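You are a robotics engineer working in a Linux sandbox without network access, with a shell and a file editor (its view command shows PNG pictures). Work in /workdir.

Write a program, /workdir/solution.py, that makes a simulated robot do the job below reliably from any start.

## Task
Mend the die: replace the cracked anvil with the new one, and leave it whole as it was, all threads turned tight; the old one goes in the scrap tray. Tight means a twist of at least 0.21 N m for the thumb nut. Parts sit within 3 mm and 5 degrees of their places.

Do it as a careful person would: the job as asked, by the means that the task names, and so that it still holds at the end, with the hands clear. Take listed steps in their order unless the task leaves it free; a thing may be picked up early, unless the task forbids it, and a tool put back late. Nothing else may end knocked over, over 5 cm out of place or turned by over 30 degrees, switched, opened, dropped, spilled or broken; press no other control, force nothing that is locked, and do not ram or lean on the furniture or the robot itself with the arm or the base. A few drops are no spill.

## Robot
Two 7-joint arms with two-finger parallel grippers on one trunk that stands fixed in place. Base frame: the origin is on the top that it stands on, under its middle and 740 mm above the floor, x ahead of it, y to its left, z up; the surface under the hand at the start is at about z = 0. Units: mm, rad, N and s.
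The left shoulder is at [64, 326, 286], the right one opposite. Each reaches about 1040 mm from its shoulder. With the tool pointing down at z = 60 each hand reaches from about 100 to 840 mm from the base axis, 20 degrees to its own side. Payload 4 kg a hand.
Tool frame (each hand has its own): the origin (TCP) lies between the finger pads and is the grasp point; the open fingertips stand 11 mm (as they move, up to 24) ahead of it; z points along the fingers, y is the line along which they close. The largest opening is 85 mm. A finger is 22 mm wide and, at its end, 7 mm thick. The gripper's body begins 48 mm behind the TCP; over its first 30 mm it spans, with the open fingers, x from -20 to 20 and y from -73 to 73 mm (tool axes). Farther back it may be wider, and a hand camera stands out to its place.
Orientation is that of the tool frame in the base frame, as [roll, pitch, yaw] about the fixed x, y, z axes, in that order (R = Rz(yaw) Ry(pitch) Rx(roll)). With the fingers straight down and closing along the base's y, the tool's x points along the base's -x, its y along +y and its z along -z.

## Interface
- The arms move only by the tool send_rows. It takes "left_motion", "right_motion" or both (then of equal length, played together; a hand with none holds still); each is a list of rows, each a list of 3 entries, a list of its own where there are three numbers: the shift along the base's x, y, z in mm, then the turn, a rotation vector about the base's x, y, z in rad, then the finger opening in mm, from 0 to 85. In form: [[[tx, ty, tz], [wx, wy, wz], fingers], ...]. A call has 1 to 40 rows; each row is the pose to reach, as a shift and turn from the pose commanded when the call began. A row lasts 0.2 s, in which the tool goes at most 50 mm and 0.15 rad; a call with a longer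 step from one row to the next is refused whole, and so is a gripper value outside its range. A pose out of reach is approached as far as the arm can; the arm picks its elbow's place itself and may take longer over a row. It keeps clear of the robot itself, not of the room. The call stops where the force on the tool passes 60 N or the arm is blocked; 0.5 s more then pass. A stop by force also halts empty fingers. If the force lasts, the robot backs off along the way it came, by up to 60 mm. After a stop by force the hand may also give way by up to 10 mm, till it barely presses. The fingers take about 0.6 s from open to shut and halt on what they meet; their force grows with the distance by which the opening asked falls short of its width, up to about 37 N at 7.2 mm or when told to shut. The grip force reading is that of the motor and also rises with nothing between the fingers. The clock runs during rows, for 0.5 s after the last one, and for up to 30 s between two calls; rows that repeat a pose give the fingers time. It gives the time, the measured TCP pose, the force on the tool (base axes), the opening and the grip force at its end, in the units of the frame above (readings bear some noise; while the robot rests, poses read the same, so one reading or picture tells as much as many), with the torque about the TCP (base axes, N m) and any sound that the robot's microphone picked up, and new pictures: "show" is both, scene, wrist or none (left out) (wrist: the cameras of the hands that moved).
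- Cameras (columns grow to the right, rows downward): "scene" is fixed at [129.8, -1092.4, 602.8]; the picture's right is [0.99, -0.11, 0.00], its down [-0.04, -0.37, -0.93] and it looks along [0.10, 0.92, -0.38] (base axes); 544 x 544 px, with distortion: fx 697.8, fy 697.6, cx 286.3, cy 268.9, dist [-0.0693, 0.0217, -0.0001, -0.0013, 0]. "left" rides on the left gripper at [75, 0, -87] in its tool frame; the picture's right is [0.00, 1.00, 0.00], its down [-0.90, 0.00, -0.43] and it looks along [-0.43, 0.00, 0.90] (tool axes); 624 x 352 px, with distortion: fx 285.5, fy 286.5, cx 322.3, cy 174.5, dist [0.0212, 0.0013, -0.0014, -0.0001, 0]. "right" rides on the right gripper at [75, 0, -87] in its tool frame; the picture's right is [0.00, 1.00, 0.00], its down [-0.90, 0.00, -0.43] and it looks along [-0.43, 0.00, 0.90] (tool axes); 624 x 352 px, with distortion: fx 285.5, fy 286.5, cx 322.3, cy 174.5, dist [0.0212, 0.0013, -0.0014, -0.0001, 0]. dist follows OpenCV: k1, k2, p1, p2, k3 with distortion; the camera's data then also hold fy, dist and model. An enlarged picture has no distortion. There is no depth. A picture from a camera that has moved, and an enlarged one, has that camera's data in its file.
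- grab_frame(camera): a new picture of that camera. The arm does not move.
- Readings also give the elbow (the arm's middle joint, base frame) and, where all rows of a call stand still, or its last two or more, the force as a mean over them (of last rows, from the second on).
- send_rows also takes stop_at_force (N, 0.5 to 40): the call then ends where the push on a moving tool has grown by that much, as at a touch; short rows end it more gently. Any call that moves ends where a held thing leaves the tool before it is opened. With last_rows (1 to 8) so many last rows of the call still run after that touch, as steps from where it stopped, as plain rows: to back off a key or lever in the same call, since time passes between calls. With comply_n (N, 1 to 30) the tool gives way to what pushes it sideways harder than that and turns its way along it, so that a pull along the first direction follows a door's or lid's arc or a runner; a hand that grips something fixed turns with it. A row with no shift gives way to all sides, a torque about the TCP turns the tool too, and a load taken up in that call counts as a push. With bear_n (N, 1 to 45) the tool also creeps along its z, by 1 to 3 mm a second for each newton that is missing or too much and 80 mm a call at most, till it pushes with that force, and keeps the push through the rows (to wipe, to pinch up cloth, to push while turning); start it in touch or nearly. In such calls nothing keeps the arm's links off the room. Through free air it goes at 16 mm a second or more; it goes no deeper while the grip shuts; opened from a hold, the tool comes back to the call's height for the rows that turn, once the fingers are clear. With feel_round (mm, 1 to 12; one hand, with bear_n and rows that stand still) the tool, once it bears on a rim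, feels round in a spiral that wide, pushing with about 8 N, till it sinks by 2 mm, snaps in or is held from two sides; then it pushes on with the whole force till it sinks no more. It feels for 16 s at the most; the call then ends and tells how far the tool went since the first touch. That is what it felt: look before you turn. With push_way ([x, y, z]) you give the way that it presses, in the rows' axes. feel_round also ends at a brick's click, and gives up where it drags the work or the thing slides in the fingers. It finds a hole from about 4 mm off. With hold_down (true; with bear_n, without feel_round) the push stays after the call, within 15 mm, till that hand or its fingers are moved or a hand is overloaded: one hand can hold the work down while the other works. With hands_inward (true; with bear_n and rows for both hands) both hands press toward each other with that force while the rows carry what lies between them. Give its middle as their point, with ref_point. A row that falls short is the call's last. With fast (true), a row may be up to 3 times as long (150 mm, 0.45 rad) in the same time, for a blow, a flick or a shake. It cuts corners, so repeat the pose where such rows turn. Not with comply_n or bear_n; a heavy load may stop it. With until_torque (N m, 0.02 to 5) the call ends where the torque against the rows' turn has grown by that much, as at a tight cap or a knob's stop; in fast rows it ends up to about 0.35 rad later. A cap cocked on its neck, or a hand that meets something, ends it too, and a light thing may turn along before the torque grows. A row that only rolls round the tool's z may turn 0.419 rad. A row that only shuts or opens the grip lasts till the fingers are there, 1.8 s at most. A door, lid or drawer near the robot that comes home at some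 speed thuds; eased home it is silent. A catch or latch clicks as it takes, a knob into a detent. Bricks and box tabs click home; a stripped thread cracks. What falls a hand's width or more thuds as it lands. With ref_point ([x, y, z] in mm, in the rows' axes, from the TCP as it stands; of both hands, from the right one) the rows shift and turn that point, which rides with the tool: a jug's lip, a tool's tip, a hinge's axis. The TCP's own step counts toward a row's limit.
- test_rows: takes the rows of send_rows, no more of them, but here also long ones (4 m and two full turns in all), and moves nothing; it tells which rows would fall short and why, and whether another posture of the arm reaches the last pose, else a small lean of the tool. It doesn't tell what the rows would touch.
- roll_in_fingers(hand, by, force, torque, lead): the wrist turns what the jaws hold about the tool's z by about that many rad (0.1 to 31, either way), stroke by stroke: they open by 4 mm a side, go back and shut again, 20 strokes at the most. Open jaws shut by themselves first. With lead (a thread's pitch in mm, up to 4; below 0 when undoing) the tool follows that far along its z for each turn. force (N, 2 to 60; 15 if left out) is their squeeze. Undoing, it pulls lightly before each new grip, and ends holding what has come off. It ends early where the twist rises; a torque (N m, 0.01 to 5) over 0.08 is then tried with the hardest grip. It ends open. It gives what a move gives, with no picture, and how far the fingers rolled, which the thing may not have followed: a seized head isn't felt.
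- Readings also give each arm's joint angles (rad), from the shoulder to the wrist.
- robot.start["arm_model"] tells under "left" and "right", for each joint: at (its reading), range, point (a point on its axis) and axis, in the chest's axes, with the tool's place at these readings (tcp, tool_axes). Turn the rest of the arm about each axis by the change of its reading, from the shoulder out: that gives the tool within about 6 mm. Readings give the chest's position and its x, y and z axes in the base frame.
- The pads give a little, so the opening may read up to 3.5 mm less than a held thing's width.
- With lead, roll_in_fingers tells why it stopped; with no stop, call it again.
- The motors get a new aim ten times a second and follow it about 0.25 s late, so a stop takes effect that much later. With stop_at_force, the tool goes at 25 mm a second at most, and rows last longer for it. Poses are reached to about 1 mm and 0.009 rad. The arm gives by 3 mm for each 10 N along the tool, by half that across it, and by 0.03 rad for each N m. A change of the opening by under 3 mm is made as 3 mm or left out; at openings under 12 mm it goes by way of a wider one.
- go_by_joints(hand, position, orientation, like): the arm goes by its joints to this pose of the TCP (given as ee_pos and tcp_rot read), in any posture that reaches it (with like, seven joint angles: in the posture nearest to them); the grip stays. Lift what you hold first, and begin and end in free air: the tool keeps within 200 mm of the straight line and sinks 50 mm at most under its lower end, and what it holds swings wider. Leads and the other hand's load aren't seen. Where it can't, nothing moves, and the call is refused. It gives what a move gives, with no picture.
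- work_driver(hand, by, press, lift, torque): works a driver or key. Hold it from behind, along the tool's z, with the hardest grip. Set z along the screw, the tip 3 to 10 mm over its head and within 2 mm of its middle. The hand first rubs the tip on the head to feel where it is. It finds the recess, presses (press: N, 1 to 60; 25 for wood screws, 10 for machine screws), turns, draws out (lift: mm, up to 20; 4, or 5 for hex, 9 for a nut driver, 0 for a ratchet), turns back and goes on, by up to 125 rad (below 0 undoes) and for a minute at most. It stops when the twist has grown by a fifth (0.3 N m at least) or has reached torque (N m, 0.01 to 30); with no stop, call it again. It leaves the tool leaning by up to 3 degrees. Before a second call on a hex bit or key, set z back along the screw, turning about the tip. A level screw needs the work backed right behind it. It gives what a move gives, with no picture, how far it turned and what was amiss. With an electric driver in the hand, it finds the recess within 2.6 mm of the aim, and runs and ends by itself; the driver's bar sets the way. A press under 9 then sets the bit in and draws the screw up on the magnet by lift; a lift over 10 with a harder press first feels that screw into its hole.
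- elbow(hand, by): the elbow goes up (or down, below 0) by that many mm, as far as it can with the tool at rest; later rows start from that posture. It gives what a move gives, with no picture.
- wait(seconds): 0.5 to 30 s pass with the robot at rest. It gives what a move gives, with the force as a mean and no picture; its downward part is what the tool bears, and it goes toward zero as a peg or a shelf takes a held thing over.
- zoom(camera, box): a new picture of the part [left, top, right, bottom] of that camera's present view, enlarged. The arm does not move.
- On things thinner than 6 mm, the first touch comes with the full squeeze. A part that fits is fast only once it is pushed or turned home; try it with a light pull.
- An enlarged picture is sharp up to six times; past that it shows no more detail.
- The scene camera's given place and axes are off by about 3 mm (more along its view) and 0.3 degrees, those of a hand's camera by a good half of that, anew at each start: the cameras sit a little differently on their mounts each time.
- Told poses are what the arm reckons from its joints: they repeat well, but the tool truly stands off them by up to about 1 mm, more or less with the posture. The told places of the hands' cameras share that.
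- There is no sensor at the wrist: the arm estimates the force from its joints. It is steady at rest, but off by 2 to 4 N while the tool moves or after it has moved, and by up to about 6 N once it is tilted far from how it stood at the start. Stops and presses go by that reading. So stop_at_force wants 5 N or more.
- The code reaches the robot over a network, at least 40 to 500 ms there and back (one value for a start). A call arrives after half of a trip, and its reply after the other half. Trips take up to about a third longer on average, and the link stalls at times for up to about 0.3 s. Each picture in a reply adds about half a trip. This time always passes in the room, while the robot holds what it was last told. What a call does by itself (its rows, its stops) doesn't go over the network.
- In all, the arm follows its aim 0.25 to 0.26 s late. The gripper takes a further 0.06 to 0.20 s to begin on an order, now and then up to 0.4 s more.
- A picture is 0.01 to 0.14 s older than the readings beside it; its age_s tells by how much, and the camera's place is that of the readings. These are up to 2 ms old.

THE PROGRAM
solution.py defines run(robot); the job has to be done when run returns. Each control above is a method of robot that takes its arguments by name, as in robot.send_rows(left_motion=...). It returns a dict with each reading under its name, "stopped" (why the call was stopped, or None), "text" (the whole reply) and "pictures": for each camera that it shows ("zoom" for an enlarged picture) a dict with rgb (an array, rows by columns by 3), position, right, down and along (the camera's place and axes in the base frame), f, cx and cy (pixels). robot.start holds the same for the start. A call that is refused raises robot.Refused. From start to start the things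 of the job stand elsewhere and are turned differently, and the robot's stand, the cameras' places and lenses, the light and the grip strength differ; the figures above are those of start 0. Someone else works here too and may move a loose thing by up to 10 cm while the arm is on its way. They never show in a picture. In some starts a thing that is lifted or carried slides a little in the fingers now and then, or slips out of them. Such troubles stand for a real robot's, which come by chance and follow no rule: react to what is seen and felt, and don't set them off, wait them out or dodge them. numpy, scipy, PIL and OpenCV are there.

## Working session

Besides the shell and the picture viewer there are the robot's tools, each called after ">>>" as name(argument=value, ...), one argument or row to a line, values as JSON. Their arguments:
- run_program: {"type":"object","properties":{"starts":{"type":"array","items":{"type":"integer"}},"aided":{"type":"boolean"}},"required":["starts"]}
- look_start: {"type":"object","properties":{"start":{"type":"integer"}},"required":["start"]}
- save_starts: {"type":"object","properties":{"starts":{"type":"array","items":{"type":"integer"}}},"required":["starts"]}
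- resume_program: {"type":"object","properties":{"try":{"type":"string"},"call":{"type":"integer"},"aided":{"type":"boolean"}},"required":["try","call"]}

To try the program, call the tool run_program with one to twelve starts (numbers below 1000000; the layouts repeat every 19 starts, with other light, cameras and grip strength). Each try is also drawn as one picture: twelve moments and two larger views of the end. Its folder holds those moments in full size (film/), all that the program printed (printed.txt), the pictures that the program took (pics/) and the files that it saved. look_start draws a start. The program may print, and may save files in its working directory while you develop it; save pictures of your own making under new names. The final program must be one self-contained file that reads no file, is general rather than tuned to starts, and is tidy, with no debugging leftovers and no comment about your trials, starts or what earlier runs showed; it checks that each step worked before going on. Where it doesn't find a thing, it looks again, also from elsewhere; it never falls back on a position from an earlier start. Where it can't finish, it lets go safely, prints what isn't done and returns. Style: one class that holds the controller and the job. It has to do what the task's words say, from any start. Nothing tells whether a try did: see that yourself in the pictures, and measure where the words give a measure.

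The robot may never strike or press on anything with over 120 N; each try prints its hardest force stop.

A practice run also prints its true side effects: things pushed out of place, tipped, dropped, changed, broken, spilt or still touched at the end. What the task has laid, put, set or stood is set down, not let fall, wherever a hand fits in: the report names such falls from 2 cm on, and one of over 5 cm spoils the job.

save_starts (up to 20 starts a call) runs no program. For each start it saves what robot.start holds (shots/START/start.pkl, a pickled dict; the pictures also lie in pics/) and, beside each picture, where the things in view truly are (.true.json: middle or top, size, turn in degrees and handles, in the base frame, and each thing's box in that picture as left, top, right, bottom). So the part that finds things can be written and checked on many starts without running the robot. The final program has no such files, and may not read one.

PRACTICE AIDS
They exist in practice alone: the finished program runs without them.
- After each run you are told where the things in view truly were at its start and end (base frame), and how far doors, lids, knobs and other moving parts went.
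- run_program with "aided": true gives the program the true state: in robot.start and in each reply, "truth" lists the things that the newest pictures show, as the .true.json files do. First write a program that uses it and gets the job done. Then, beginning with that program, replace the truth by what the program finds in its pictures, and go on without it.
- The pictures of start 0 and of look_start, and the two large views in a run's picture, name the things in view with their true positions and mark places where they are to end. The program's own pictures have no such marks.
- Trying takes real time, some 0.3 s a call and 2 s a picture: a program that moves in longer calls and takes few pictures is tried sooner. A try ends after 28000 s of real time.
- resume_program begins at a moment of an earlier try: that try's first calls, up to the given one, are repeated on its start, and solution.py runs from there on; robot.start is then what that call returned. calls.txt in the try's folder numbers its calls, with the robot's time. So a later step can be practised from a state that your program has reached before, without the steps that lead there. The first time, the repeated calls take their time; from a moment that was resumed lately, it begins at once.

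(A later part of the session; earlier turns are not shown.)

```bash
cd /workdir && sed -n 821,1200p src/d_class.py
```

```text
                continue
            gain = sample(room, cells(points + length * way)).clip(0, 50).mean() + self.dice.uniform(0, 10)
            gain -= 20 * runs_into(others, length * way)
            for cost, start in self.shove_starts(part, way, length, others, everything):
                for hand in SIDES:
                    strain = max(effort(hand, start, 45), effort(hand, shifted(start, length * way)))
                    if strain < np.inf:
                        options.append(SimpleNamespace(cost=cost + 3 * strain + 5 * (hand != self.hand) - gain,
                                                       hand=hand, start=start, step=length * way))
        return sorted(options, key=lambda option: option.cost)

    # ------------------------------------------------------------ handling parts

    def close_on(self, part, width):
        self.set_fingers(0)
        if abs(self.gap - width) > 3.5:
            part.doubtful = not part.undisturbed
            raise RuntimeError(f"the fingers did not close on the {part.name}")

    def reach_for(self, part, hold, width):
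        """Brings the open fingers to this pose in a part's frame; tells if the arm has a way there."""
        above = part.pose @ hold @ pose_at(z=-30)
        if not self.travel(above, width + 10):
            return False
        touched = self.aim[2, 3] > above[2, 3] + 1 and self.probe(above, 10)
        if not touched and self.stands(part):
            self.confirm(part, 1.5)
        if touched or self.probe(part.pose @ hold, 10) and self.tool()[2, 3] > (part.pose @ hold)[2, 3] + 3:
            part.doubtful = not part.undisturbed
            raise RuntimeError(f"the fingers met something on the way to the {part.name}")
        return np.linalg.norm(between(self.tool(), part.pose @ hold)[:3]) < 6

    def back_off(self):
        """Opens the fingers a little and draws the hand back."""
        self.held = None
        if self.gap > 3:
            self.set_fingers(self.gap + (0 if self.openings[self.hand] else 10))
        self.probe(self.aim @ pose_at(z=-30), 20)

    def lift(self):
        """Raises the held part straight up, clear of what is under it or goes through it."""
        sunk = -self.headroom(self.held.pose, self.held.shape.cloud, self.relief(2))
        if self.slide(np.clip(sunk + 6, 15, 90), 30):
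            raise RuntimeError(f"the {self.held.name} sticks")

    def shove(self, part):
        """Gently pushes a part that no grip fits into a better place."""
        for push in self.shoves(part)[:15]:
            self.use(push.hand)
            above = push.start @ pose_at(z=-40)
            if self.travel(above, 0):
                if not self.probe(above, 7):
                    self.probe(push.start, 7)
                    self.probe(shifted(self.aim, push.step), 14)
                    self.probe(shifted(self.aim, -push.step / 15) @ pose_at(z=-40), 20)
                self.lose(part)
                return

    def pick(self, part, onward=None):
        """Takes a part off the bench or the die; tells if the grip suits where it is to go on to."""
        choices = self.grasps(part, onward, SIDES)
        if choices:
            self.use(choices[0].hand)
            if part.on_die or self.stands(part):
                self.examine(part, part.pose @ choices[0].hold.tool)
        if part.on_die and part.shape is NUT:
            tool, width, direct = self.unscrew(part), NUT_WIDTH, False
        else:
            for choice in self.grasps(part, onward, [self.hand])[:15]:
                if self.reach_for(part, choice.hold.tool, choice.hold.width):
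                    tool, width, direct = part.pose @ choice.hold.tool, choice.hold.width, choice.direct
                    break
            else:
                if not part.on_die:
                    self.shove(part)
                raise RuntimeError(f"no hand could get at the {part.name}")
            self.close_on(part, width)
        self.held, self.width, self.grip = part, width, np.linalg.inv(tool) @ part.pose
        self.grip[[0, 2], 3] = (np.linalg.inv(self.tool()) @ part.pose)[[0, 2], 3]
        self.lift()
        part.on_die = part.undisturbed = part.fell = False
        return direct

    @staticmethod
    def stands(part):
        """Whether a part is upright on the bench."""
        return tilt_of(part.pose) < 0.02 and abs(part.pose[2, 3]) < 2

    def set_down(self, tool, leeway):
        """Lowers the held part until it stands; lets go and tells so, unless that is too far over this tool pose."""
        self.probe(shifted(tool, 7 * UP), 8)
        for _ in range(3):
            touched = self.slide(tool[2, 3] - 35 - self.aim[2, 3], 6, pace=2)
            if self.tool()[2, 3] < tool[2, 3] + 3:
                break
        if not touched or self.tool()[2, 3] > tool[2, 3] + leeway:
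            self.lift()
            return False
        self.back_off()
        return True

    def hover_over(self, pose):
        """Takes the held part over this pose on the bench; tells if it got there and the bench is still bare."""
        if not self.travel(shifted(pose @ np.linalg.inv(self.grip), 40 * UP)):
            return False
        self.map_bench([self.look()])
        if tilt_of(pose) < 0.02:
            self.measure_grip()
        return sample(self.free, cells(apply(pose, self.held.shape.cloud))).mean() > 0.97

    def put_aside(self, goal, onward=None):
        """Stands the held part on a bare spot of the bench, as near to upright as the grip allows."""
        part = self.held
        for leeway in (4, 4, 4, 25, 25, 25):
            attitude = resting(part.shape, self.grip, round(self.width))
            if attitude is None:
                attitude = standing(part.shape, pose_at(roll=PI) @ self.grip)
            spots = self.free_spots(attitude, goal)
            if not spots:
                break
            if tilt_of(attitude) > 0.02:
                spots[:6] = self.dice.permutation(spots[:6])
            pose = next((spot for spot in spots[:40] if self.leads_on(spot, onward)), spots[0])
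            if self.hover_over(pose) and self.set_down(pose @ np.linalg.inv(self.grip), leeway):
                part.doubtful = tilt_of(pose) > 0.02 or abs(part.pose[2, 3] - pose[2, 3]) > 5
                if not part.doubtful:
                    part.pose = pose
                    self.examine(part, self.aim)
                return
            self.free &= np.linalg.norm(MAP_PLACES - pose[:2, 3], axis=-1) > 40
        raise RuntimeError(f"no free spot for the {part.name}")

    def locate(self, part):
        """Makes sure that it is known exactly how a part lies."""
        self.find(self.shoe)
        self.find(part)
        self.inspect(part)

    def fetch(self, part, onward, goal):
        """Gets a part into a hand that can take it to its goal, by way of the bench if need be."""
        for _ in range(6):
            if self.pick(part, onward):
                return
            self.put_aside(goal, onward)
            self.locate(part)
        raise RuntimeError(f"the {part.name} can't be brought within reach")

    def grip_nut(self, nut, twist):
        """Brings the open fingers down around a nut on its stud, as near to this twist as there is room for."""
        place, bearing = nut.pose[:3, 3] + (3.2 + fingertips(NUT_WIDTH)) * UP, polar(self.hand, nut.pose)[0]
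        options = [(abs(turn - twist), pose_at(*place, bearing + turn, roll=PI))
                   for turn in (twist, *np.linspace(-STROKE_LIMIT, STROKE_LIMIT, 14))]
        _, tool = self.cheapest(options, hand_shape(40).cloud, self.relief(6, self.die_things(), clutter=False))
        if tool is None or not self.reach_for(nut, np.linalg.inv(nut.pose) @ tool, NUT_WIDTH):
            raise RuntimeError(f"no hand can get at the {nut.name}")

    def stroke(self, nut, angle):
        """Takes a new grip on a nut and turns it by this angle, up its stud if that is positive."""
        if self.openings[self.hand] == 0:
            self.set_fingers(NUT_WIDTH + 10)
        self.roll_to(-angle / 2)
        self.close_on(nut, NUT_WIDTH)
        self.roll_to(angle / 2, THREAD_PITCH)
        rise = min(angle * THREAD_PITCH / (2 * PI), THREAD_LENGTH - self.over_its_seat(nut))
        nut.pose = shifted(nut.pose, rise * UP)

    def unscrew(self, nut):
        """Turns a nut off its stud, stroke by stroke; ends holding it and returns the tool pose."""
        self.grip_nut(nut, -STROKE_LIMIT)
        nut.undisturbed = False
        for _ in range(16):
            self.stroke(nut, 2 * STROKE_LIMIT)
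            if self.over_its_seat(nut) > THREAD_LENGTH - 0.01:
                start, before = self.aim, self.tool()[2, 3]
                self.slide(4, 12, pace=1)
                if self.tool()[2, 3] > before + 2.5:
                    nut.pose = shifted(nut.pose, (self.tool()[2, 3] - before) * UP)
                    return self.aim
                self.follow([start], 2)
        raise RuntimeError(f"the {nut.name} does not come off")

    def line_up(self, part):
        """Brings the held part exactly over its seat and starts it into the pocket or over the studs."""
        entry = self.guided_length(part)
        self.go_over(self.held_at(self.at_seat), entry + 12)
        tool = self.held_at(self.at_seat) if self.measure_grip() else None
        if tool is None:
            raise RuntimeError(f"the {part.name} sits badly in the fingers")
        self.follow([shifted(tool, (entry + 10) * UP), shifted(tool, (entry + 4) * UP)], 6)
        self.slide(-9, 6, pace=2)

    def insert(self, part, rest):
        """Lowers the held part till it stands this high over its seat, feeling for the way if it catches."""
        self.line_up(part)
        for _ in range(5):
            height = self.over_its_seat(part)
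            if rest + 9 < height < self.guided_length(part) - 3:
                self.slide(rest + 7 - height, 12, pace=4)
            if not self.slide(rest - 6 - self.over_its_seat(part), 7, pace=2) and self.over_its_seat(part) < rest - 4:
                break
            if self.over_its_seat(part) > rest + SEAT_TOLERANCE:
                self.measure_grip()
            if self.over_its_seat(part) <= rest + SEAT_TOLERANCE:
                return
            if apart(part.pose, self.shoe.pose @ part.seat) > 3:
                self.lift()
                self.line_up(part)
            else:
                self.send([[[0, 0, 0], [0, 0, 0], 0]] * 2, None, bear_n=8, feel_round=4)
        raise RuntimeError(f"the {part.name} does not go onto its seat")

    def check_seated(self, part, rest):
        """Looks whether a part stands this high over its seat."""
        part.pose, part.on_die, part.doubtful = shifted(self.shoe.pose @ part.seat, rest * UP), True, True
        self.examine(part, self.aim)
        seated = part.pose
        matched = self.measure([self.look(part)], part, (1.5, 1.5, 1, 0, 0, 0 if part.shape.round else 0.01))
        if not matched or np.linalg.norm(between(seated, part.pose)[:3]) > 3:
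            raise RuntimeError(f"the {part.name} does not seem to be on its seat")
        part.pose, part.doubtful = seated, False

    # ------------------------------------------------------------ the steps of the job

    def take_off(self, part):
        """Takes a part off the die and stands it on the bench."""
        for _ in range(6):
            self.locate(part)
            if not part.on_die and self.stands(part):
                return
            self.pick(part)
            self.put_aside(self.shoe.pose[:3, 3])
        raise RuntimeError(f"the {part.name} can't be stood on the bench")

    def scrap(self, part):
        """Sets a part down in the scrap tray, and looks whether it lies there."""
        self.find(self.tray)
        self.locate(part)
        if not self.in_tray(part) or part.fell and self.grasps(part, self.at_tray, SIDES):
            self.fetch(part, self.at_tray, self.tray.pose[:3, 3])
            for _ in range(3):
                self.go_over(self.held_at(self.at_tray), 38)
                before = self.tray.pose
                self.lose(self.tray)
                if not self.spot(self.tray, [self.look()]):
                    raise RuntimeError("the scrap tray is not where it was")
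                if apart(before, self.tray.pose) < 12:
                    break
            self.measure_grip()
            self.go_over(self.held_at(self.at_tray), 38)
            if not self.set_down(self.held_at(self.at_tray), 4):
                raise RuntimeError(f"the {part.name} did not touch down in the tray")
            self.lose(part)
            self.peer(self.tray.pose[:3, 3], 260, *polar(self.hand, self.aim)[2:4])
            part.pose = next((pose for _, pose in self.candidates(part, [self.look()], heights=(TRAY_FLOOR,))), None)
            part.doubtful = True
            if part.pose is None or not self.in_tray(part):
                raise RuntimeError(f"the {part.name} is not to be seen in the tray")

    def in_tray(self, part):
        x, y, z = apply(np.linalg.inv(self.tray.pose) @ part.pose, part.shape.middle)
        return abs(x) < 48 and abs(y) < 40 and z < 32

    def put_on(self, part):
        """Puts a part on its seat, or a nut on the start of its thread."""
        rest = THREAD_LENGTH if part.shape is NUT else 0.0
        self.locate(part)
        if part.fell or not (part.on_die and self.over_its_seat(part) < rest + SEAT_TOLERANCE):
            self.fetch(part, self.at_seat, self.shoe.pose[:3, 3])
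            self.insert(part, rest)
            self.back_off()
            self.check_seated(part, rest)

    def approach_nut(self, nut, twist):
        """Brings the better hand down around a nut on its stud, after a fresh look at the die."""
        self.find(self.shoe)
        self.use(self.nearest_hand(nut.pose[:3, 3]))
        self.examine(nut, from_polar(self.hand, 0, 400, twist))
        self.grip_nut(nut, twist)

    def run_down(self, nut):
        """Screws a nut down to just over the plate; to tighten one alone would tip the stack."""
        self.put_on(nut)
        angle = (self.over_its_seat(nut) - 0.6) * 2 * PI / THREAD_PITCH
        strokes = int(np.ceil(angle / (2 * STROKE_LIMIT)))
        if strokes > 0:
            self.approach_nut(nut, angle / strokes / 2)
            for _ in range(strokes):
                self.stroke(nut, -angle / strokes)
            self.back_off()
        nut.undisturbed = True

    def resists(self, nut):
        """Tries a nut with a slow turn in the hardest grip; tells if it takes the checking torque."""
        self.close_on(nut, NUT_WIDTH)
        rows = [[[0, 0, 0], [0, 0, -0.02 * k], 0] for k in range(1, 21)]
        return "torque grew" in (self.send(rows, None, until_torque=CHECKING_TORQUE) or "")

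    def tighten(self, nut):
        """Turns a nut on until it has twice shown to be tight."""
        self.approach_nut(nut, 0.3)
        signs = 0
        for _ in range(6):
            stopped = self.command("roll_in_fingers", hand=self.hand, by=6, force=30, lead=THREAD_PITCH,
                                   torque=TIGHTENING_TORQUE) or ""
            signs += ("torque asked" in stopped or "too hard" in stopped) + self.resists(nut)
            if signs >= 2:
                self.back_off()
                nut.pose = self.shoe.pose @ nut.seat
                return
        raise RuntimeError(f"the {nut.name} does not get tight")

    def check_die(self):
        self.find(self.shoe)
        for part in (self.punch, *self.nuts):
            self.check_seated(part, 0.0)

    def regroup(self):
        """After a setback, frees the hand and looks at what has changed around it."""
        place = self.aim[:3, 3]
        if self.held and not self.held.on_die:
            self.lift()
            self.put_aside(place)
        else:
            self.back_off()
        if self.mount_errors:
            try:
                self.take_stock(place)
            except RuntimeError:
                self.untangle()
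            self.find(self.shoe)
            self.examine(self.shoe, self.aim)

    def persist(self, step, *parts):
        """Does a step, trying again after whatever goes wrong; tells if it got done.

        So as not to repeat a failure, later attempts have a growing whim for which way the hand faces.
        """
        for attempt in range(ATTEMPTS):
            self.whim = 0.4 * max(0, attempt - 1) * pose_at(yaw=2.4 * attempt)[:3, 0]
            try:
                if attempt:
                    self.regroup()
                step(*parts)
                return True
            except Exception as trouble:
                print(f"Setback: {trouble}.")
        return False

    def stand_clear(self):
        """Sets down what the hand may still hold, and takes the hand away."""
        with contextlib.suppress(RuntimeError, self.robot.Refused):
            if self.held:
                self.slide(-self.held.pose[2, 3] - 10, 8, pace=3)
                self.back_off()
        with contextlib.suppress(RuntimeError, self.robot.Refused):
            self.withdraw()

    def mend(self):
        """Does the job step by step, and tells what is left undone."""
        steps = [("find the things", self.survey)]
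        steps += [(f"take off the {part.name}", self.take_off, part) for part in reversed(self.stack)]
        steps += [("scrap the cracked anvil", self.scrap, self.old_anvil)]
        for part in (self.new_anvil, *self.stack):
            steps += [(f"put on the {part.name}", self.put_on, part)]
            steps += [(f"run down the {part.name}", self.run_down, part)] if part.shape is NUT else []
        steps += [(f"tighten the {nut.name}", self.tighten, nut) for nut in (*self.nuts[::-1], self.nuts[1])]
        steps += [("check the die", self.check_die)]
        while steps and self.persist(*steps[0][1:]):
            steps.pop(0)
        self.stand_clear()
        print("Not done: " + ", ".join(step[0] for step in steps) + "." if steps else "The die is mended.")


def run(robot):
    DieMender(robot).mend()
```

>>> run_program(
  starts=[200,201,202,203,204,205,206,207,208,209,210,211],
  aided=false,
)

```text
start 200: the program ran to its end; ended at 970 s after 522 calls; force stops 0; side effects: none; picture: runs/037_start200/film.png
truly, at the start (base frame, mm): die shoe middle [228.0, 95.0, 50.0], turned -81.0 degrees; anvil middle [91.0, 11.0, 14.0], turned 18.0 degrees; stripper plate middle [228.0, 95.0, 37.0], turned -81.0 degrees; die spring middle [218.0, 156.0, 56.0], turned -81.0 degrees; die spring middle [238.0, 34.0, 56.0], turned -81.0 degrees; punch plate middle [228.0, 95.0, 71.0], turned -81.0 degrees; thumb nut middle [218.0, 156.0, 94.0], turned -81.0 degrees; thumb nut middle [238.0, 34.0, 94.0], turned -81.0 degrees; cracked anvil middle [228.0, 95.0, 29.0], turned -81.0 degrees; scrap tray inside top [106.0, -159.0, 4.0], turned 67.0 degrees; card block middle [320.0, 500.0, 7.0], turned -178.0 degrees; die leaflet middle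 [499.0, 122.0, 133.0], turned -99.0 degrees; alcohol dispenser middle [480.0, 720.0, 46.0], turned 176.0 degrees; stripper rest middle [145.0, 320.0, 6.0], turned -90.0 degrees
truly, at the end (base frame, mm): die shoe middle [229.0, 95.0, 50.0], turned -81.0 degrees; anvil middle [229.0, 95.0, 29.0], turned -81.0 degrees; stripper plate middle [229.0, 95.0, 37.0], turned -81.0 degrees; die spring middle [219.0, 156.0, 56.0], turned -79.0 degrees; die spring middle [239.0, 35.0, 56.0], turned -55.0 degrees; punch plate middle [229.0, 95.0, 71.0], turned -81.0 degrees; thumb nut middle [219.0, 156.0, 94.0], turned 154.0 degrees; thumb nut middle [239.0, 34.0, 94.0], turned -5.0 degrees; cracked anvil middle [107.0, -154.0, 18.0], turned -113.0 degrees; scrap tray inside top [106.0, -159.0, 4.0], turned 67.0 degrees; card block middle [320.0, 500.0, 7.0], turned -178.0 degrees
The die is mended.

start 201: the program ran to its end; ended at 1121 s after 622 calls; force stops 0; side effects: none; picture: runs/037_start201/film.png
truly, at the start (base frame, mm): die shoe middle [510.0, 95.0, 50.0], turned -101.0 degrees; anvil middle [392.0, 80.0, 14.0], turned -43.0 degrees; stripper plate middle [510.0, 95.0, 37.0], turned -101.0 degrees; die spring middle [521.0, 156.0, 56.0], turned -101.0 degrees; die spring middle [498.0, 34.0, 56.0], turned -101.0 degrees; punch plate middle [510.0, 95.0, 71.0], turned -101.0 degrees; thumb nut middle [521.0, 156.0, 94.0], turned -101.0 degrees; thumb nut middle [498.0, 34.0, 94.0], turned -101.0 degrees; cracked anvil middle [510.0, 95.0, 29.0], turned -101.0 degrees; die leaflet middle [570.0, -222.0, 133.0], turned -170.0 degrees
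truly, at the end (base frame, mm): die shoe middle [510.0, 95.0, 50.0], turned -101.0 degrees; anvil middle [510.0, 94.0, 30.0], turned -101.0 degrees; stripper plate middle [510.0, 94.0, 37.0], turned -101.0 degrees; die spring middle [522.0, 155.0, 56.0], turned -79.0 degrees; die spring middle [498.0, 33.0, 56.0], turned -78.0 degrees; punch plate middle [509.0, 95.0, 71.0], turned -101.0 degrees; thumb nut middle [521.0, 156.0, 94.0], turned -16.0 degrees; thumb nut middle [498.0, 34.0, 94.0], turned 59.0 degrees; cracked anvil middle [180.0, 118.0, 18.0], turned -62.0 degrees
Setback: the punch plate is not where it was.
Setback: the thumb nut 1 slipped out of the fingers.
The die is mended.

start 202: the program ran to its end; ended at 943 s after 507 calls; force stops 0; side effects: none; picture: runs/037_start202/film.png
truly, at the start (base frame, mm): die shoe middle [418.0, -200.0, 50.0], turned 49.0 degrees; anvil middle [650.0, -34.0, 14.0], turned 15.0 degrees; stripper plate middle [418.0, -200.0, 37.0], turned 49.0 degrees; die spring middle [377.0, -247.0, 56.0], turned 49.0 degrees; die spring middle [459.0, -154.0, 56.0], turned 49.0 degrees; punch plate middle [418.0, -200.0, 71.0], turned 49.0 degrees; thumb nut middle [377.0, -247.0, 94.0], turned 49.0 degrees; thumb nut middle [459.0, -154.0, 94.0], turned 49.0 degrees; cracked anvil middle [418.0, -200.0, 29.0], turned 49.0 degrees; scrap tray inside top [385.0, 28.0, 4.0], turned 57.0 degrees; scrap tray middle [385.0, 28.0, 14.0], turned 57.0 degrees; stripper rest middle [455.0, -370.0, 6.0], turned 90.0 degrees; card block middle [280.0, -550.0, 7.0], turned 2.0 degrees; die leaflet middle [177.0, -52.0, 133.0], turned 86.0 degrees
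truly, at the end (base frame, mm): die shoe middle [418.0, -200.0, 50.0], turned 49.0 degrees; anvil middle [418.0, -200.0, 29.0], turned 49.0 degrees; stripper plate middle [418.0, -200.0, 37.0], turned 49.0 degrees; die spring middle [377.0, -247.0, 56.0], turned 74.0 degrees; die spring middle [459.0, -153.0, 56.0], turned 26.0 degrees; punch plate middle [417.0, -200.0, 71.0], turned 49.0 degrees; thumb nut middle [377.0, -247.0, 94.0], turned -129.0 degrees; thumb nut middle [459.0, -153.0, 94.0], turned 96.0 degrees; cracked anvil middle [387.0, 38.0, 18.0], turned 58.0 degrees; scrap tray inside top [385.0, 28.0, 4.0], turned 57.0 degrees
The die is mended.

start 203: the program ran to its end; ended at 1068 s after 525 calls; force stops 0; side effects: none; picture: runs/037_start203/film.png
truly, at the start (base frame, mm): die shoe middle [608.0, -235.0, 50.0], turned 76.0 degrees; anvil middle [789.0, -113.0, 14.0], turned 178.0 degrees; stripper plate middle [608.0, -235.0, 37.0], turned 76.0 degrees; die spring middle [593.0, -295.0, 56.0], turned 76.0 degrees; die spring middle [623.0, -174.0, 56.0], turned 76.0 degrees; punch plate middle [608.0, -235.0, 71.0], turned 76.0 degrees; thumb nut middle [593.0, -295.0, 94.0], turned 76.0 degrees; thumb nut middle [623.0, -174.0, 94.0], turned 76.0 degrees; cracked anvil middle [608.0, -235.0, 29.0], turned 76.0 degrees; scrap tray inside top [946.0, -59.0, 4.0], turned 34.0 degrees; die leaflet middle [650.0, 235.0, 133.0], turned -11.0 degrees; stripper rest middle [430.0, -105.0, 6.0], turned 0.0 degrees; card block middle [250.0, 70.0, 7.0], turned -88.0 degrees
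truly, at the end (base frame, mm): die shoe middle [608.0, -234.0, 50.0], turned 76.0 degrees; anvil middle [608.0, -234.0, 29.0], turned -104.0 degrees; stripper plate middle [608.0, -234.0, 37.0], turned 76.0 degrees; die spring middle [593.0, -295.0, 56.0], turned 77.0 degrees; die spring middle [622.0, -175.0, 56.0], turned 46.0 degrees; punch plate middle [608.0, -234.0, 71.0], turned 76.0 degrees; thumb nut middle [593.0, -295.0, 94.0], turned -91.0 degrees; thumb nut middle [623.0, -174.0, 94.0], turned 121.0 degrees; cracked anvil middle [951.0, -58.0, 18.0], turned 12.0 degrees; scrap tray inside top [946.0, -59.0, 4.0], turned 34.0 degrees
The die is mended.

start 204: the program ran to its end; ended at 1121 s after 537 calls; force stops 0; side effects: none; picture: runs/037_start204/film.png
truly, at the start (base frame, mm): die shoe middle [295.0, -59.0, 50.0], turned 93.0 degrees; anvil middle [463.0, -196.0, 14.0], turned 131.0 degrees; stripper plate middle [295.0, -59.0, 37.0], turned 93.0 degrees; die spring middle [298.0, -121.0, 56.0], turned 93.0 degrees; die spring middle [292.0, 3.0, 56.0], turned 93.0 degrees; punch plate middle [295.0, -59.0, 71.0], turned 93.0 degrees; thumb nut middle [298.0, -121.0, 94.0], turned 93.0 degrees; thumb nut middle [292.0, 3.0, 94.0], turned 93.0 degrees; cracked anvil middle [295.0, -59.0, 29.0], turned 93.0 degrees; scrap tray inside top [538.0, 31.0, 4.0], turned 29.0 degrees; die leaflet middle [223.0, 183.0, 133.0], turned 46.0 degrees; scrap tray middle [538.0, 31.0, 14.0], turned 29.0 degrees; stripper rest middle [166.0, -265.0, 6.0], turned 45.0 degrees
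truly, at the end (base frame, mm): die shoe middle [295.0, -59.0, 50.0], turned 93.0 degrees; anvil middle [295.0, -59.0, 30.0], turned 93.0 degrees; stripper plate middle [295.0, -59.0, 37.0], turned 92.0 degrees; die spring middle [298.0, -121.0, 56.0], turned 90.0 degrees; die spring middle [293.0, 3.0, 56.0], turned 89.0 degrees; punch plate middle [295.0, -59.0, 71.0], turned 92.0 degrees; thumb nut middle [298.0, -121.0, 94.0], turned -177.0 degrees; thumb nut middle [292.0, 3.0, 94.0], turned -32.0 degrees; cracked anvil middle [539.0, 31.0, 18.0], turned 142.0 degrees; scrap tray inside top [538.0, 31.0, 4.0], turned 29.0 degrees
Setback: the punch plate is not where it was.
The die is mended.

start 205: the program ran to its end; ended at 1061 s after 500 calls; force stops 0; side effects: none; picture: runs/037_start205/film.png
truly, at the start (base frame, mm): die shoe middle [558.0, -17.0, 50.0], turned 107.0 degrees; anvil middle [422.0, 169.0, 14.0], turned -119.0 degrees; stripper plate middle [558.0, -17.0, 37.0], turned 107.0 degrees; die spring middle [577.0, -76.0, 56.0], turned 107.0 degrees; die spring middle [540.0, 42.0, 56.0], turned 107.0 degrees; punch plate middle [558.0, -17.0, 71.0], turned 107.0 degrees; thumb nut middle [577.0, -76.0, 94.0], turned 107.0 degrees; thumb nut middle [540.0, 42.0, 94.0], turned 107.0 degrees; cracked anvil middle [558.0, -17.0, 29.0], turned 107.0 degrees; scrap tray inside top [560.0, 286.0, 4.0], turned 98.0 degrees; die leaflet middle [292.0, -96.0, 133.0], turned 89.0 degrees; scrap tray middle [560.0, 286.0, 14.0], turned 98.0 degrees; stripper rest middle [505.0, -220.0, 6.0], turned 90.0 degrees; card block middle [330.0, -400.0, 7.0], turned 2.0 degrees
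truly, at the end (base frame, mm): die shoe middle [559.0, -17.0, 50.0], turned 107.0 degrees; anvil middle [559.0, -17.0, 30.0], turned -73.0 degrees; stripper plate middle [559.0, -17.0, 37.0], turned 107.0 degrees; die spring middle [578.0, -76.0, 56.0], turned 108.0 degrees; die spring middle [540.0, 43.0, 56.0], turned 109.0 degrees; punch plate middle [559.0, -17.0, 71.0], turned 107.0 degrees; thumb nut middle [577.0, -76.0, 94.0], turned 178.0 degrees; thumb nut middle [540.0, 42.0, 94.0], turned -51.0 degrees; cracked anvil middle [558.0, 283.0, 18.0], turned 53.0 degrees; scrap tray inside top [560.0, 286.0, 4.0], turned 98.0 degrees
The die is mended.

start 206: the program ran to its end; ended at 1128 s after 587 calls; force stops 0; side effects: none; picture: runs/037_start206/film.png
truly, at the start (base frame, mm): die shoe middle [572.0, -117.0, 50.0], turned -71.0 degrees; anvil middle [728.0, -190.0, 14.0], turned -67.0 degrees; stripper plate middle [572.0, -117.0, 37.0], turned -71.0 degrees; die spring middle [551.0, -58.0, 56.0], turned -71.0 degrees; die spring middle [592.0, -175.0, 56.0], turned -71.0 degrees; punch plate middle [572.0, -117.0, 71.0], turned -71.0 degrees; thumb nut middle [551.0, -58.0, 94.0], turned -71.0 degrees; thumb nut middle [592.0, -175.0, 94.0], turned -71.0 degrees; cracked anvil middle [572.0, -117.0, 29.0], turned -71.0 degrees; scrap tray inside top [912.0, -155.0, 4.0], turned 93.0 degrees; die leaflet middle [604.0, 225.0, 133.0], turned -19.0 degrees; card block middle [250.0, 70.0, 7.0], turned -88.0 degrees; stripper rest middle [430.0, -105.0, 6.0], turned 0.0 degrees
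truly, at the end (base frame, mm): die shoe middle [572.0, -116.0, 50.0], turned -71.0 degrees; anvil middle [572.0, -116.0, 29.0], turned -71.0 degrees; stripper plate middle [572.0, -116.0, 37.0], turned -71.0 degrees; die spring middle [552.0, -57.0, 56.0], turned -93.0 degrees; die spring middle [593.0, -175.0, 56.0], turned -93.0 degrees; punch plate middle [572.0, -116.0, 71.0], turned -71.0 degrees; thumb nut middle [551.0, -58.0, 94.0], turned -174.0 degrees; thumb nut middle [592.0, -175.0, 94.0], turned -14.0 degrees; cracked anvil middle [901.0, -156.0, 18.0], turned -175.0 degrees; scrap tray inside top [912.0, -155.0, 4.0], turned 93.0 degrees
Setback: the thumb nut 1 slipped out of the fingers.
The die is mended.

start 207: the program ran to its end; ended at 1031 s after 521 calls; force stops 0; side effects: none; picture: runs/037_start207/film.png
truly, at the start (base frame, mm): die shoe middle [632.0, 7.0, 50.0], turned 24.0 degrees; anvil middle [712.0, -248.0, 14.0], turned 135.0 degrees; stripper plate middle [632.0, 7.0, 37.0], turned 24.0 degrees; die spring middle [575.0, -18.0, 56.0], turned 24.0 degrees; die spring middle [689.0, 32.0, 56.0], turned 24.0 degrees; punch plate middle [632.0, 7.0, 71.0], turned 24.0 degrees; thumb nut middle [575.0, -18.0, 94.0], turned 24.0 degrees; thumb nut middle [689.0, 32.0, 94.0], turned 24.0 degrees; cracked anvil middle [632.0, 7.0, 29.0], turned 24.0 degrees; scrap tray inside top [856.0, -133.0, 4.0], turned -118.0 degrees; stripper rest middle [430.0, -105.0, 6.0], turned 0.0 degrees; card block middle [250.0, 70.0, 7.0], turned -88.0 degrees; die leaflet middle [704.0, 251.0, 133.0], turned 3.0 degrees
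truly, at the end (base frame, mm): die shoe middle [632.0, 7.0, 50.0], turned 24.0 degrees; anvil middle [632.0, 7.0, 29.0], turned -156.0 degrees; stripper plate middle [632.0, 7.0, 37.0], turned 24.0 degrees; die spring middle [575.0, -18.0, 56.0], turned 25.0 degrees; die spring middle [689.0, 32.0, 56.0], turned 25.0 degrees; punch plate middle [632.0, 7.0, 71.0], turned 24.0 degrees; thumb nut middle [575.0, -18.0, 94.0], turned -123.0 degrees; thumb nut middle [689.0, 32.0, 94.0], turned 67.0 degrees; cracked anvil middle [861.0, -136.0, 18.0], turned -28.0 degrees; scrap tray inside top [856.0, -133.0, 4.0], turned -118.0 degrees
The die is mended.

start 208: the program ran to its end; ended at 990 s after 540 calls; force stops 0; side effects: none; picture: runs/037_start208/film.png
truly, at the start (base frame, mm): die shoe middle [418.0, -82.0, 50.0], turned 125.0 degrees; anvil middle [627.0, -48.0, 14.0], turned -54.0 degrees; stripper plate middle [418.0, -82.0, 37.0], turned 125.0 degrees; die spring middle [454.0, -133.0, 56.0], turned 125.0 degrees; die spring middle [383.0, -31.0, 56.0], turned 125.0 degrees; punch plate middle [418.0, -82.0, 71.0], turned 125.0 degrees; thumb nut middle [454.0, -133.0, 94.0], turned 125.0 degrees; thumb nut middle [383.0, -31.0, 94.0], turned 125.0 degrees; cracked anvil middle [418.0, -82.0, 29.0], turned 125.0 degrees; scrap tray inside top [546.0, 138.0, 4.0], turned 88.0 degrees; stripper rest middle [505.0, -270.0, 6.0], turned 90.0 degrees; scrap tray middle [546.0, 138.0, 14.0], turned 88.0 degrees; die leaflet middle [203.0, -34.0, 133.0], turned 88.0 degrees; card block middle [330.0, -450.0, 7.0], turned 2.0 degrees
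truly, at the end (base frame, mm): die shoe middle [418.0, -84.0, 50.0], turned 124.0 degrees; anvil middle [417.0, -84.0, 30.0], turned -56.0 degrees; stripper plate middle [418.0, -84.0, 37.0], turned 124.0 degrees; die spring middle [453.0, -136.0, 56.0], turned 111.0 degrees; die spring middle [383.0, -32.0, 56.0], turned 125.0 degrees; punch plate middle [418.0, -83.0, 71.0], turned 124.0 degrees; thumb nut middle [453.0, -135.0, 94.0], turned -131.0 degrees; thumb nut middle [383.0, -33.0, 94.0], turned -17.0 degrees; cracked anvil middle [547.0, 140.0, 18.0], turned -137.0 degrees; scrap tray inside top [546.0, 138.0, 4.0], turned 88.0 degrees; card block middle [330.0, -450.0, 7.0], turned 2.0 degrees
Setback: the spring 2 slipped out of the fingers.
The die is mended.

start 209: the program ran to its end; ended at 1055 s after 522 calls; force stops 0; side effects: none; picture: runs/037_start209/film.png
truly, at the start (base frame, mm): die shoe middle [253.0, 86.0, 50.0], turned -118.0 degrees; anvil middle [104.0, -27.0, 14.0], turned 45.0 degrees; stripper plate middle [253.0, 86.0, 37.0], turned -118.0 degrees; die spring middle [282.0, 141.0, 56.0], turned -118.0 degrees; die spring middle [224.0, 31.0, 56.0], turned -118.0 degrees; punch plate middle [253.0, 86.0, 71.0], turned -118.0 degrees; thumb nut middle [282.0, 141.0, 94.0], turned -118.0 degrees; thumb nut middle [224.0, 31.0, 94.0], turned -118.0 degrees; cracked anvil middle [253.0, 86.0, 29.0], turned -118.0 degrees; scrap tray inside top [309.0, -168.0, 4.0], turned -150.0 degrees; die leaflet middle [551.0, -49.0, 133.0], turned -80.0 degrees; scrap tray middle [309.0, -168.0, 14.0], turned -150.0 degrees; card block middle [370.0, 450.0, 7.0], turned -178.0 degrees; stripper rest middle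 [195.0, 270.0, 6.0], turned -90.0 degrees
truly, at the end (base frame, mm): die shoe middle [253.0, 86.0, 50.0], turned -118.0 degrees; anvil middle [253.0, 86.0, 30.0], turned 62.0 degrees; stripper plate middle [253.0, 87.0, 37.0], turned -118.0 degrees; die spring middle [283.0, 141.0, 56.0], turned -118.0 degrees; die spring middle [224.0, 32.0, 56.0], turned -94.0 degrees; punch plate middle [253.0, 86.0, 71.0], turned -118.0 degrees; thumb nut middle [283.0, 141.0, 94.0], turned -19.0 degrees; thumb nut middle [224.0, 32.0, 94.0], turned 119.0 degrees; cracked anvil middle [315.0, -158.0, 18.0], turned -149.0 degrees; scrap tray inside top [309.0, -168.0, 4.0], turned -150.0 degrees; card block middle [370.0, 450.0, 7.0], turned -178.0 degrees; alcohol dispenser middle [530.0, 670.0, 46.0], turned 176.0 degrees
The die is mended.

start 210: the program ran to its end; ended at 1042 s after 545 calls; force stops 0; side effects: none; picture: runs/037_start210/film.png
truly, at the start (base frame, mm): die shoe middle [540.0, -41.0, 50.0], turned 67.0 degrees; anvil middle [527.0, -180.0, 14.0], turned -8.0 degrees; stripper plate middle [540.0, -41.0, 37.0], turned 67.0 degrees; die spring middle [516.0, -98.0, 56.0], turned 67.0 degrees; die spring middle [564.0, 17.0, 56.0], turned 67.0 degrees; punch plate middle [540.0, -41.0, 71.0], turned 67.0 degrees; thumb nut middle [516.0, -98.0, 94.0], turned 67.0 degrees; thumb nut middle [564.0, 17.0, 94.0], turned 67.0 degrees; cracked anvil middle [540.0, -41.0, 29.0], turned 67.0 degrees; scrap tray inside top [558.0, 151.0, 4.0], turned 91.0 degrees; die leaflet middle [209.0, -13.0, 133.0], turned 106.0 degrees; stripper rest middle [505.0, -270.0, 6.0], turned 90.0 degrees; scrap tray middle [558.0, 151.0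, 14.0], turned 91.0 degrees
truly, at the end (base frame, mm): die shoe middle [540.0, -41.0, 50.0], turned 67.0 degrees; anvil middle [541.0, -41.0, 29.0], turned 67.0 degrees; stripper plate middle [541.0, -41.0, 37.0], turned 67.0 degrees; die spring middle [517.0, -98.0, 56.0], turned 92.0 degrees; die spring middle [565.0, 17.0, 56.0], turned 46.0 degrees; punch plate middle [540.0, -41.0, 71.0], turned 68.0 degrees; thumb nut middle [516.0, -98.0, 94.0], turned -22.0 degrees; thumb nut middle [565.0, 16.0, 94.0], turned 155.0 degrees; cracked anvil middle [559.0, 152.0, 18.0], turned 46.0 degrees; scrap tray inside top [558.0, 151.0, 4.0], turned 91.0 degrees; card block middle [330.0, -450.0, 7.0], turned 2.0 degrees
The die is mended.

start 211: the program ran to its end; ended at 1065 s after 542 calls; force stops 0; side effects: none; picture: runs/037_start211/film.png
truly, at the start (base frame, mm): die shoe middle [282.0, -17.0, 50.0], turned -128.0 degrees; anvil middle [294.0, -207.0, 14.0], turned 60.0 degrees; stripper plate middle [282.0, -17.0, 37.0], turned -128.0 degrees; die spring middle [320.0, 32.0, 56.0], turned -128.0 degrees; die spring middle [243.0, -65.0, 56.0], turned -128.0 degrees; punch plate middle [282.0, -17.0, 71.0], turned -128.0 degrees; thumb nut middle [320.0, 32.0, 94.0], turned -128.0 degrees; thumb nut middle [243.0, -65.0, 94.0], turned -128.0 degrees; cracked anvil middle [282.0, -17.0, 29.0], turned -128.0 degrees; scrap tray inside top [43.0, -147.0, 4.0], turned 45.0 degrees; die leaflet middle [572.0, -82.0, 133.0], turned -79.0 degrees; stripper rest middle [195.0, 170.0, 6.0], turned -90.0 degrees; card block middle [370.0, 350.0, 7.0], turned -178.0 degrees
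truly, at the end (base frame, mm): die shoe middle [281.0, -16.0, 50.0], turned -128.0 degrees; anvil middle [281.0, -17.0, 30.0], turned 52.0 degrees; stripper plate middle [281.0, -17.0, 37.0], turned -128.0 degrees; die spring middle [319.0, 32.0, 56.0], turned 164.0 degrees; die spring middle [243.0, -65.0, 56.0], turned -129.0 degrees; punch plate middle [281.0, -16.0, 71.0], turned -128.0 degrees; thumb nut middle [319.0, 33.0, 94.0], turned -22.0 degrees; thumb nut middle [243.0, -65.0, 94.0], turned 117.0 degrees; cracked anvil middle [43.0, -149.0, 18.0], turned -90.0 degrees; scrap tray inside top [43.0, -147.0, 4.0], turned 45.0 degrees; alcohol dispenser middle [530.0, 570.0, 46.0], turned 176.0 degrees
Setback: the stripper plate slipped out of the fingers.
The die is mended.
```

View /workdir/runs/037_start210/film.png

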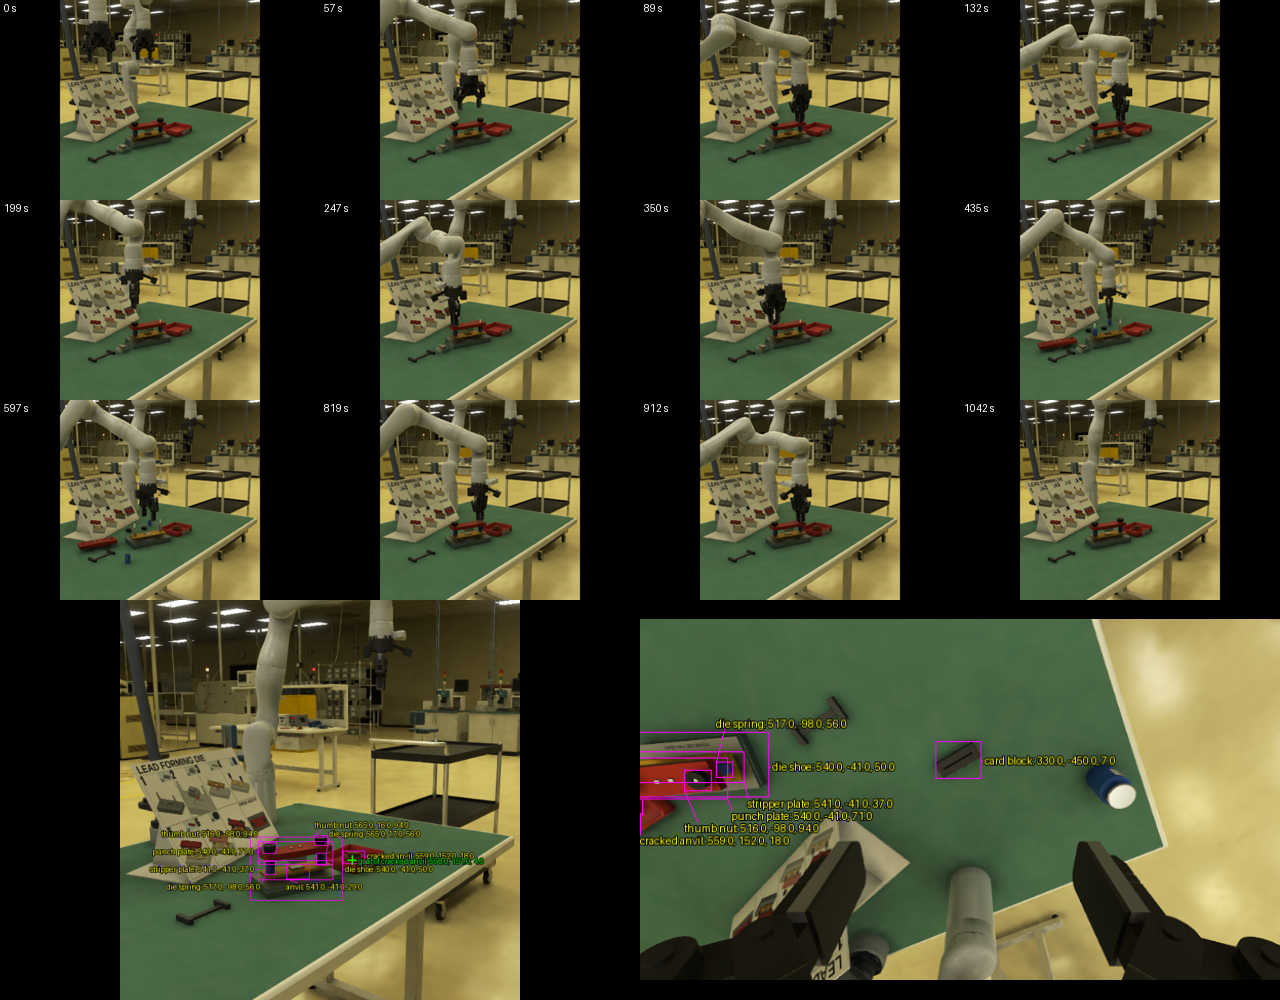

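```bash
cd /workdir; ls runs/037_start210 runs/037_start210/film; ls runs/037_start210/pics | wc -l; tail -5 runs/037_start210/calls.txt; du -sh runs; df -h /workdir | tail -1
```

```text
runs/037_start210:
calls.txt
film
film.png
pics
printed.txt
solution.py

runs/037_start210/film:
00_0s.png
01_57s.png
02_89s.png
03_132s.png
04_199s.png
05_247s.png
06_350s.png
07_435s.png
08_597s.png
09_819s.png
10_912s.png
11_1042s.png
180
541 1034.3 s send_rows
542 1034.4 s zoom
543 1035.3 s zoom
544 1035.5 s test_rows
545 1041.7 s send_rows
9.0G	runs
/dev/vda        252G   11G   71G  13% /
```

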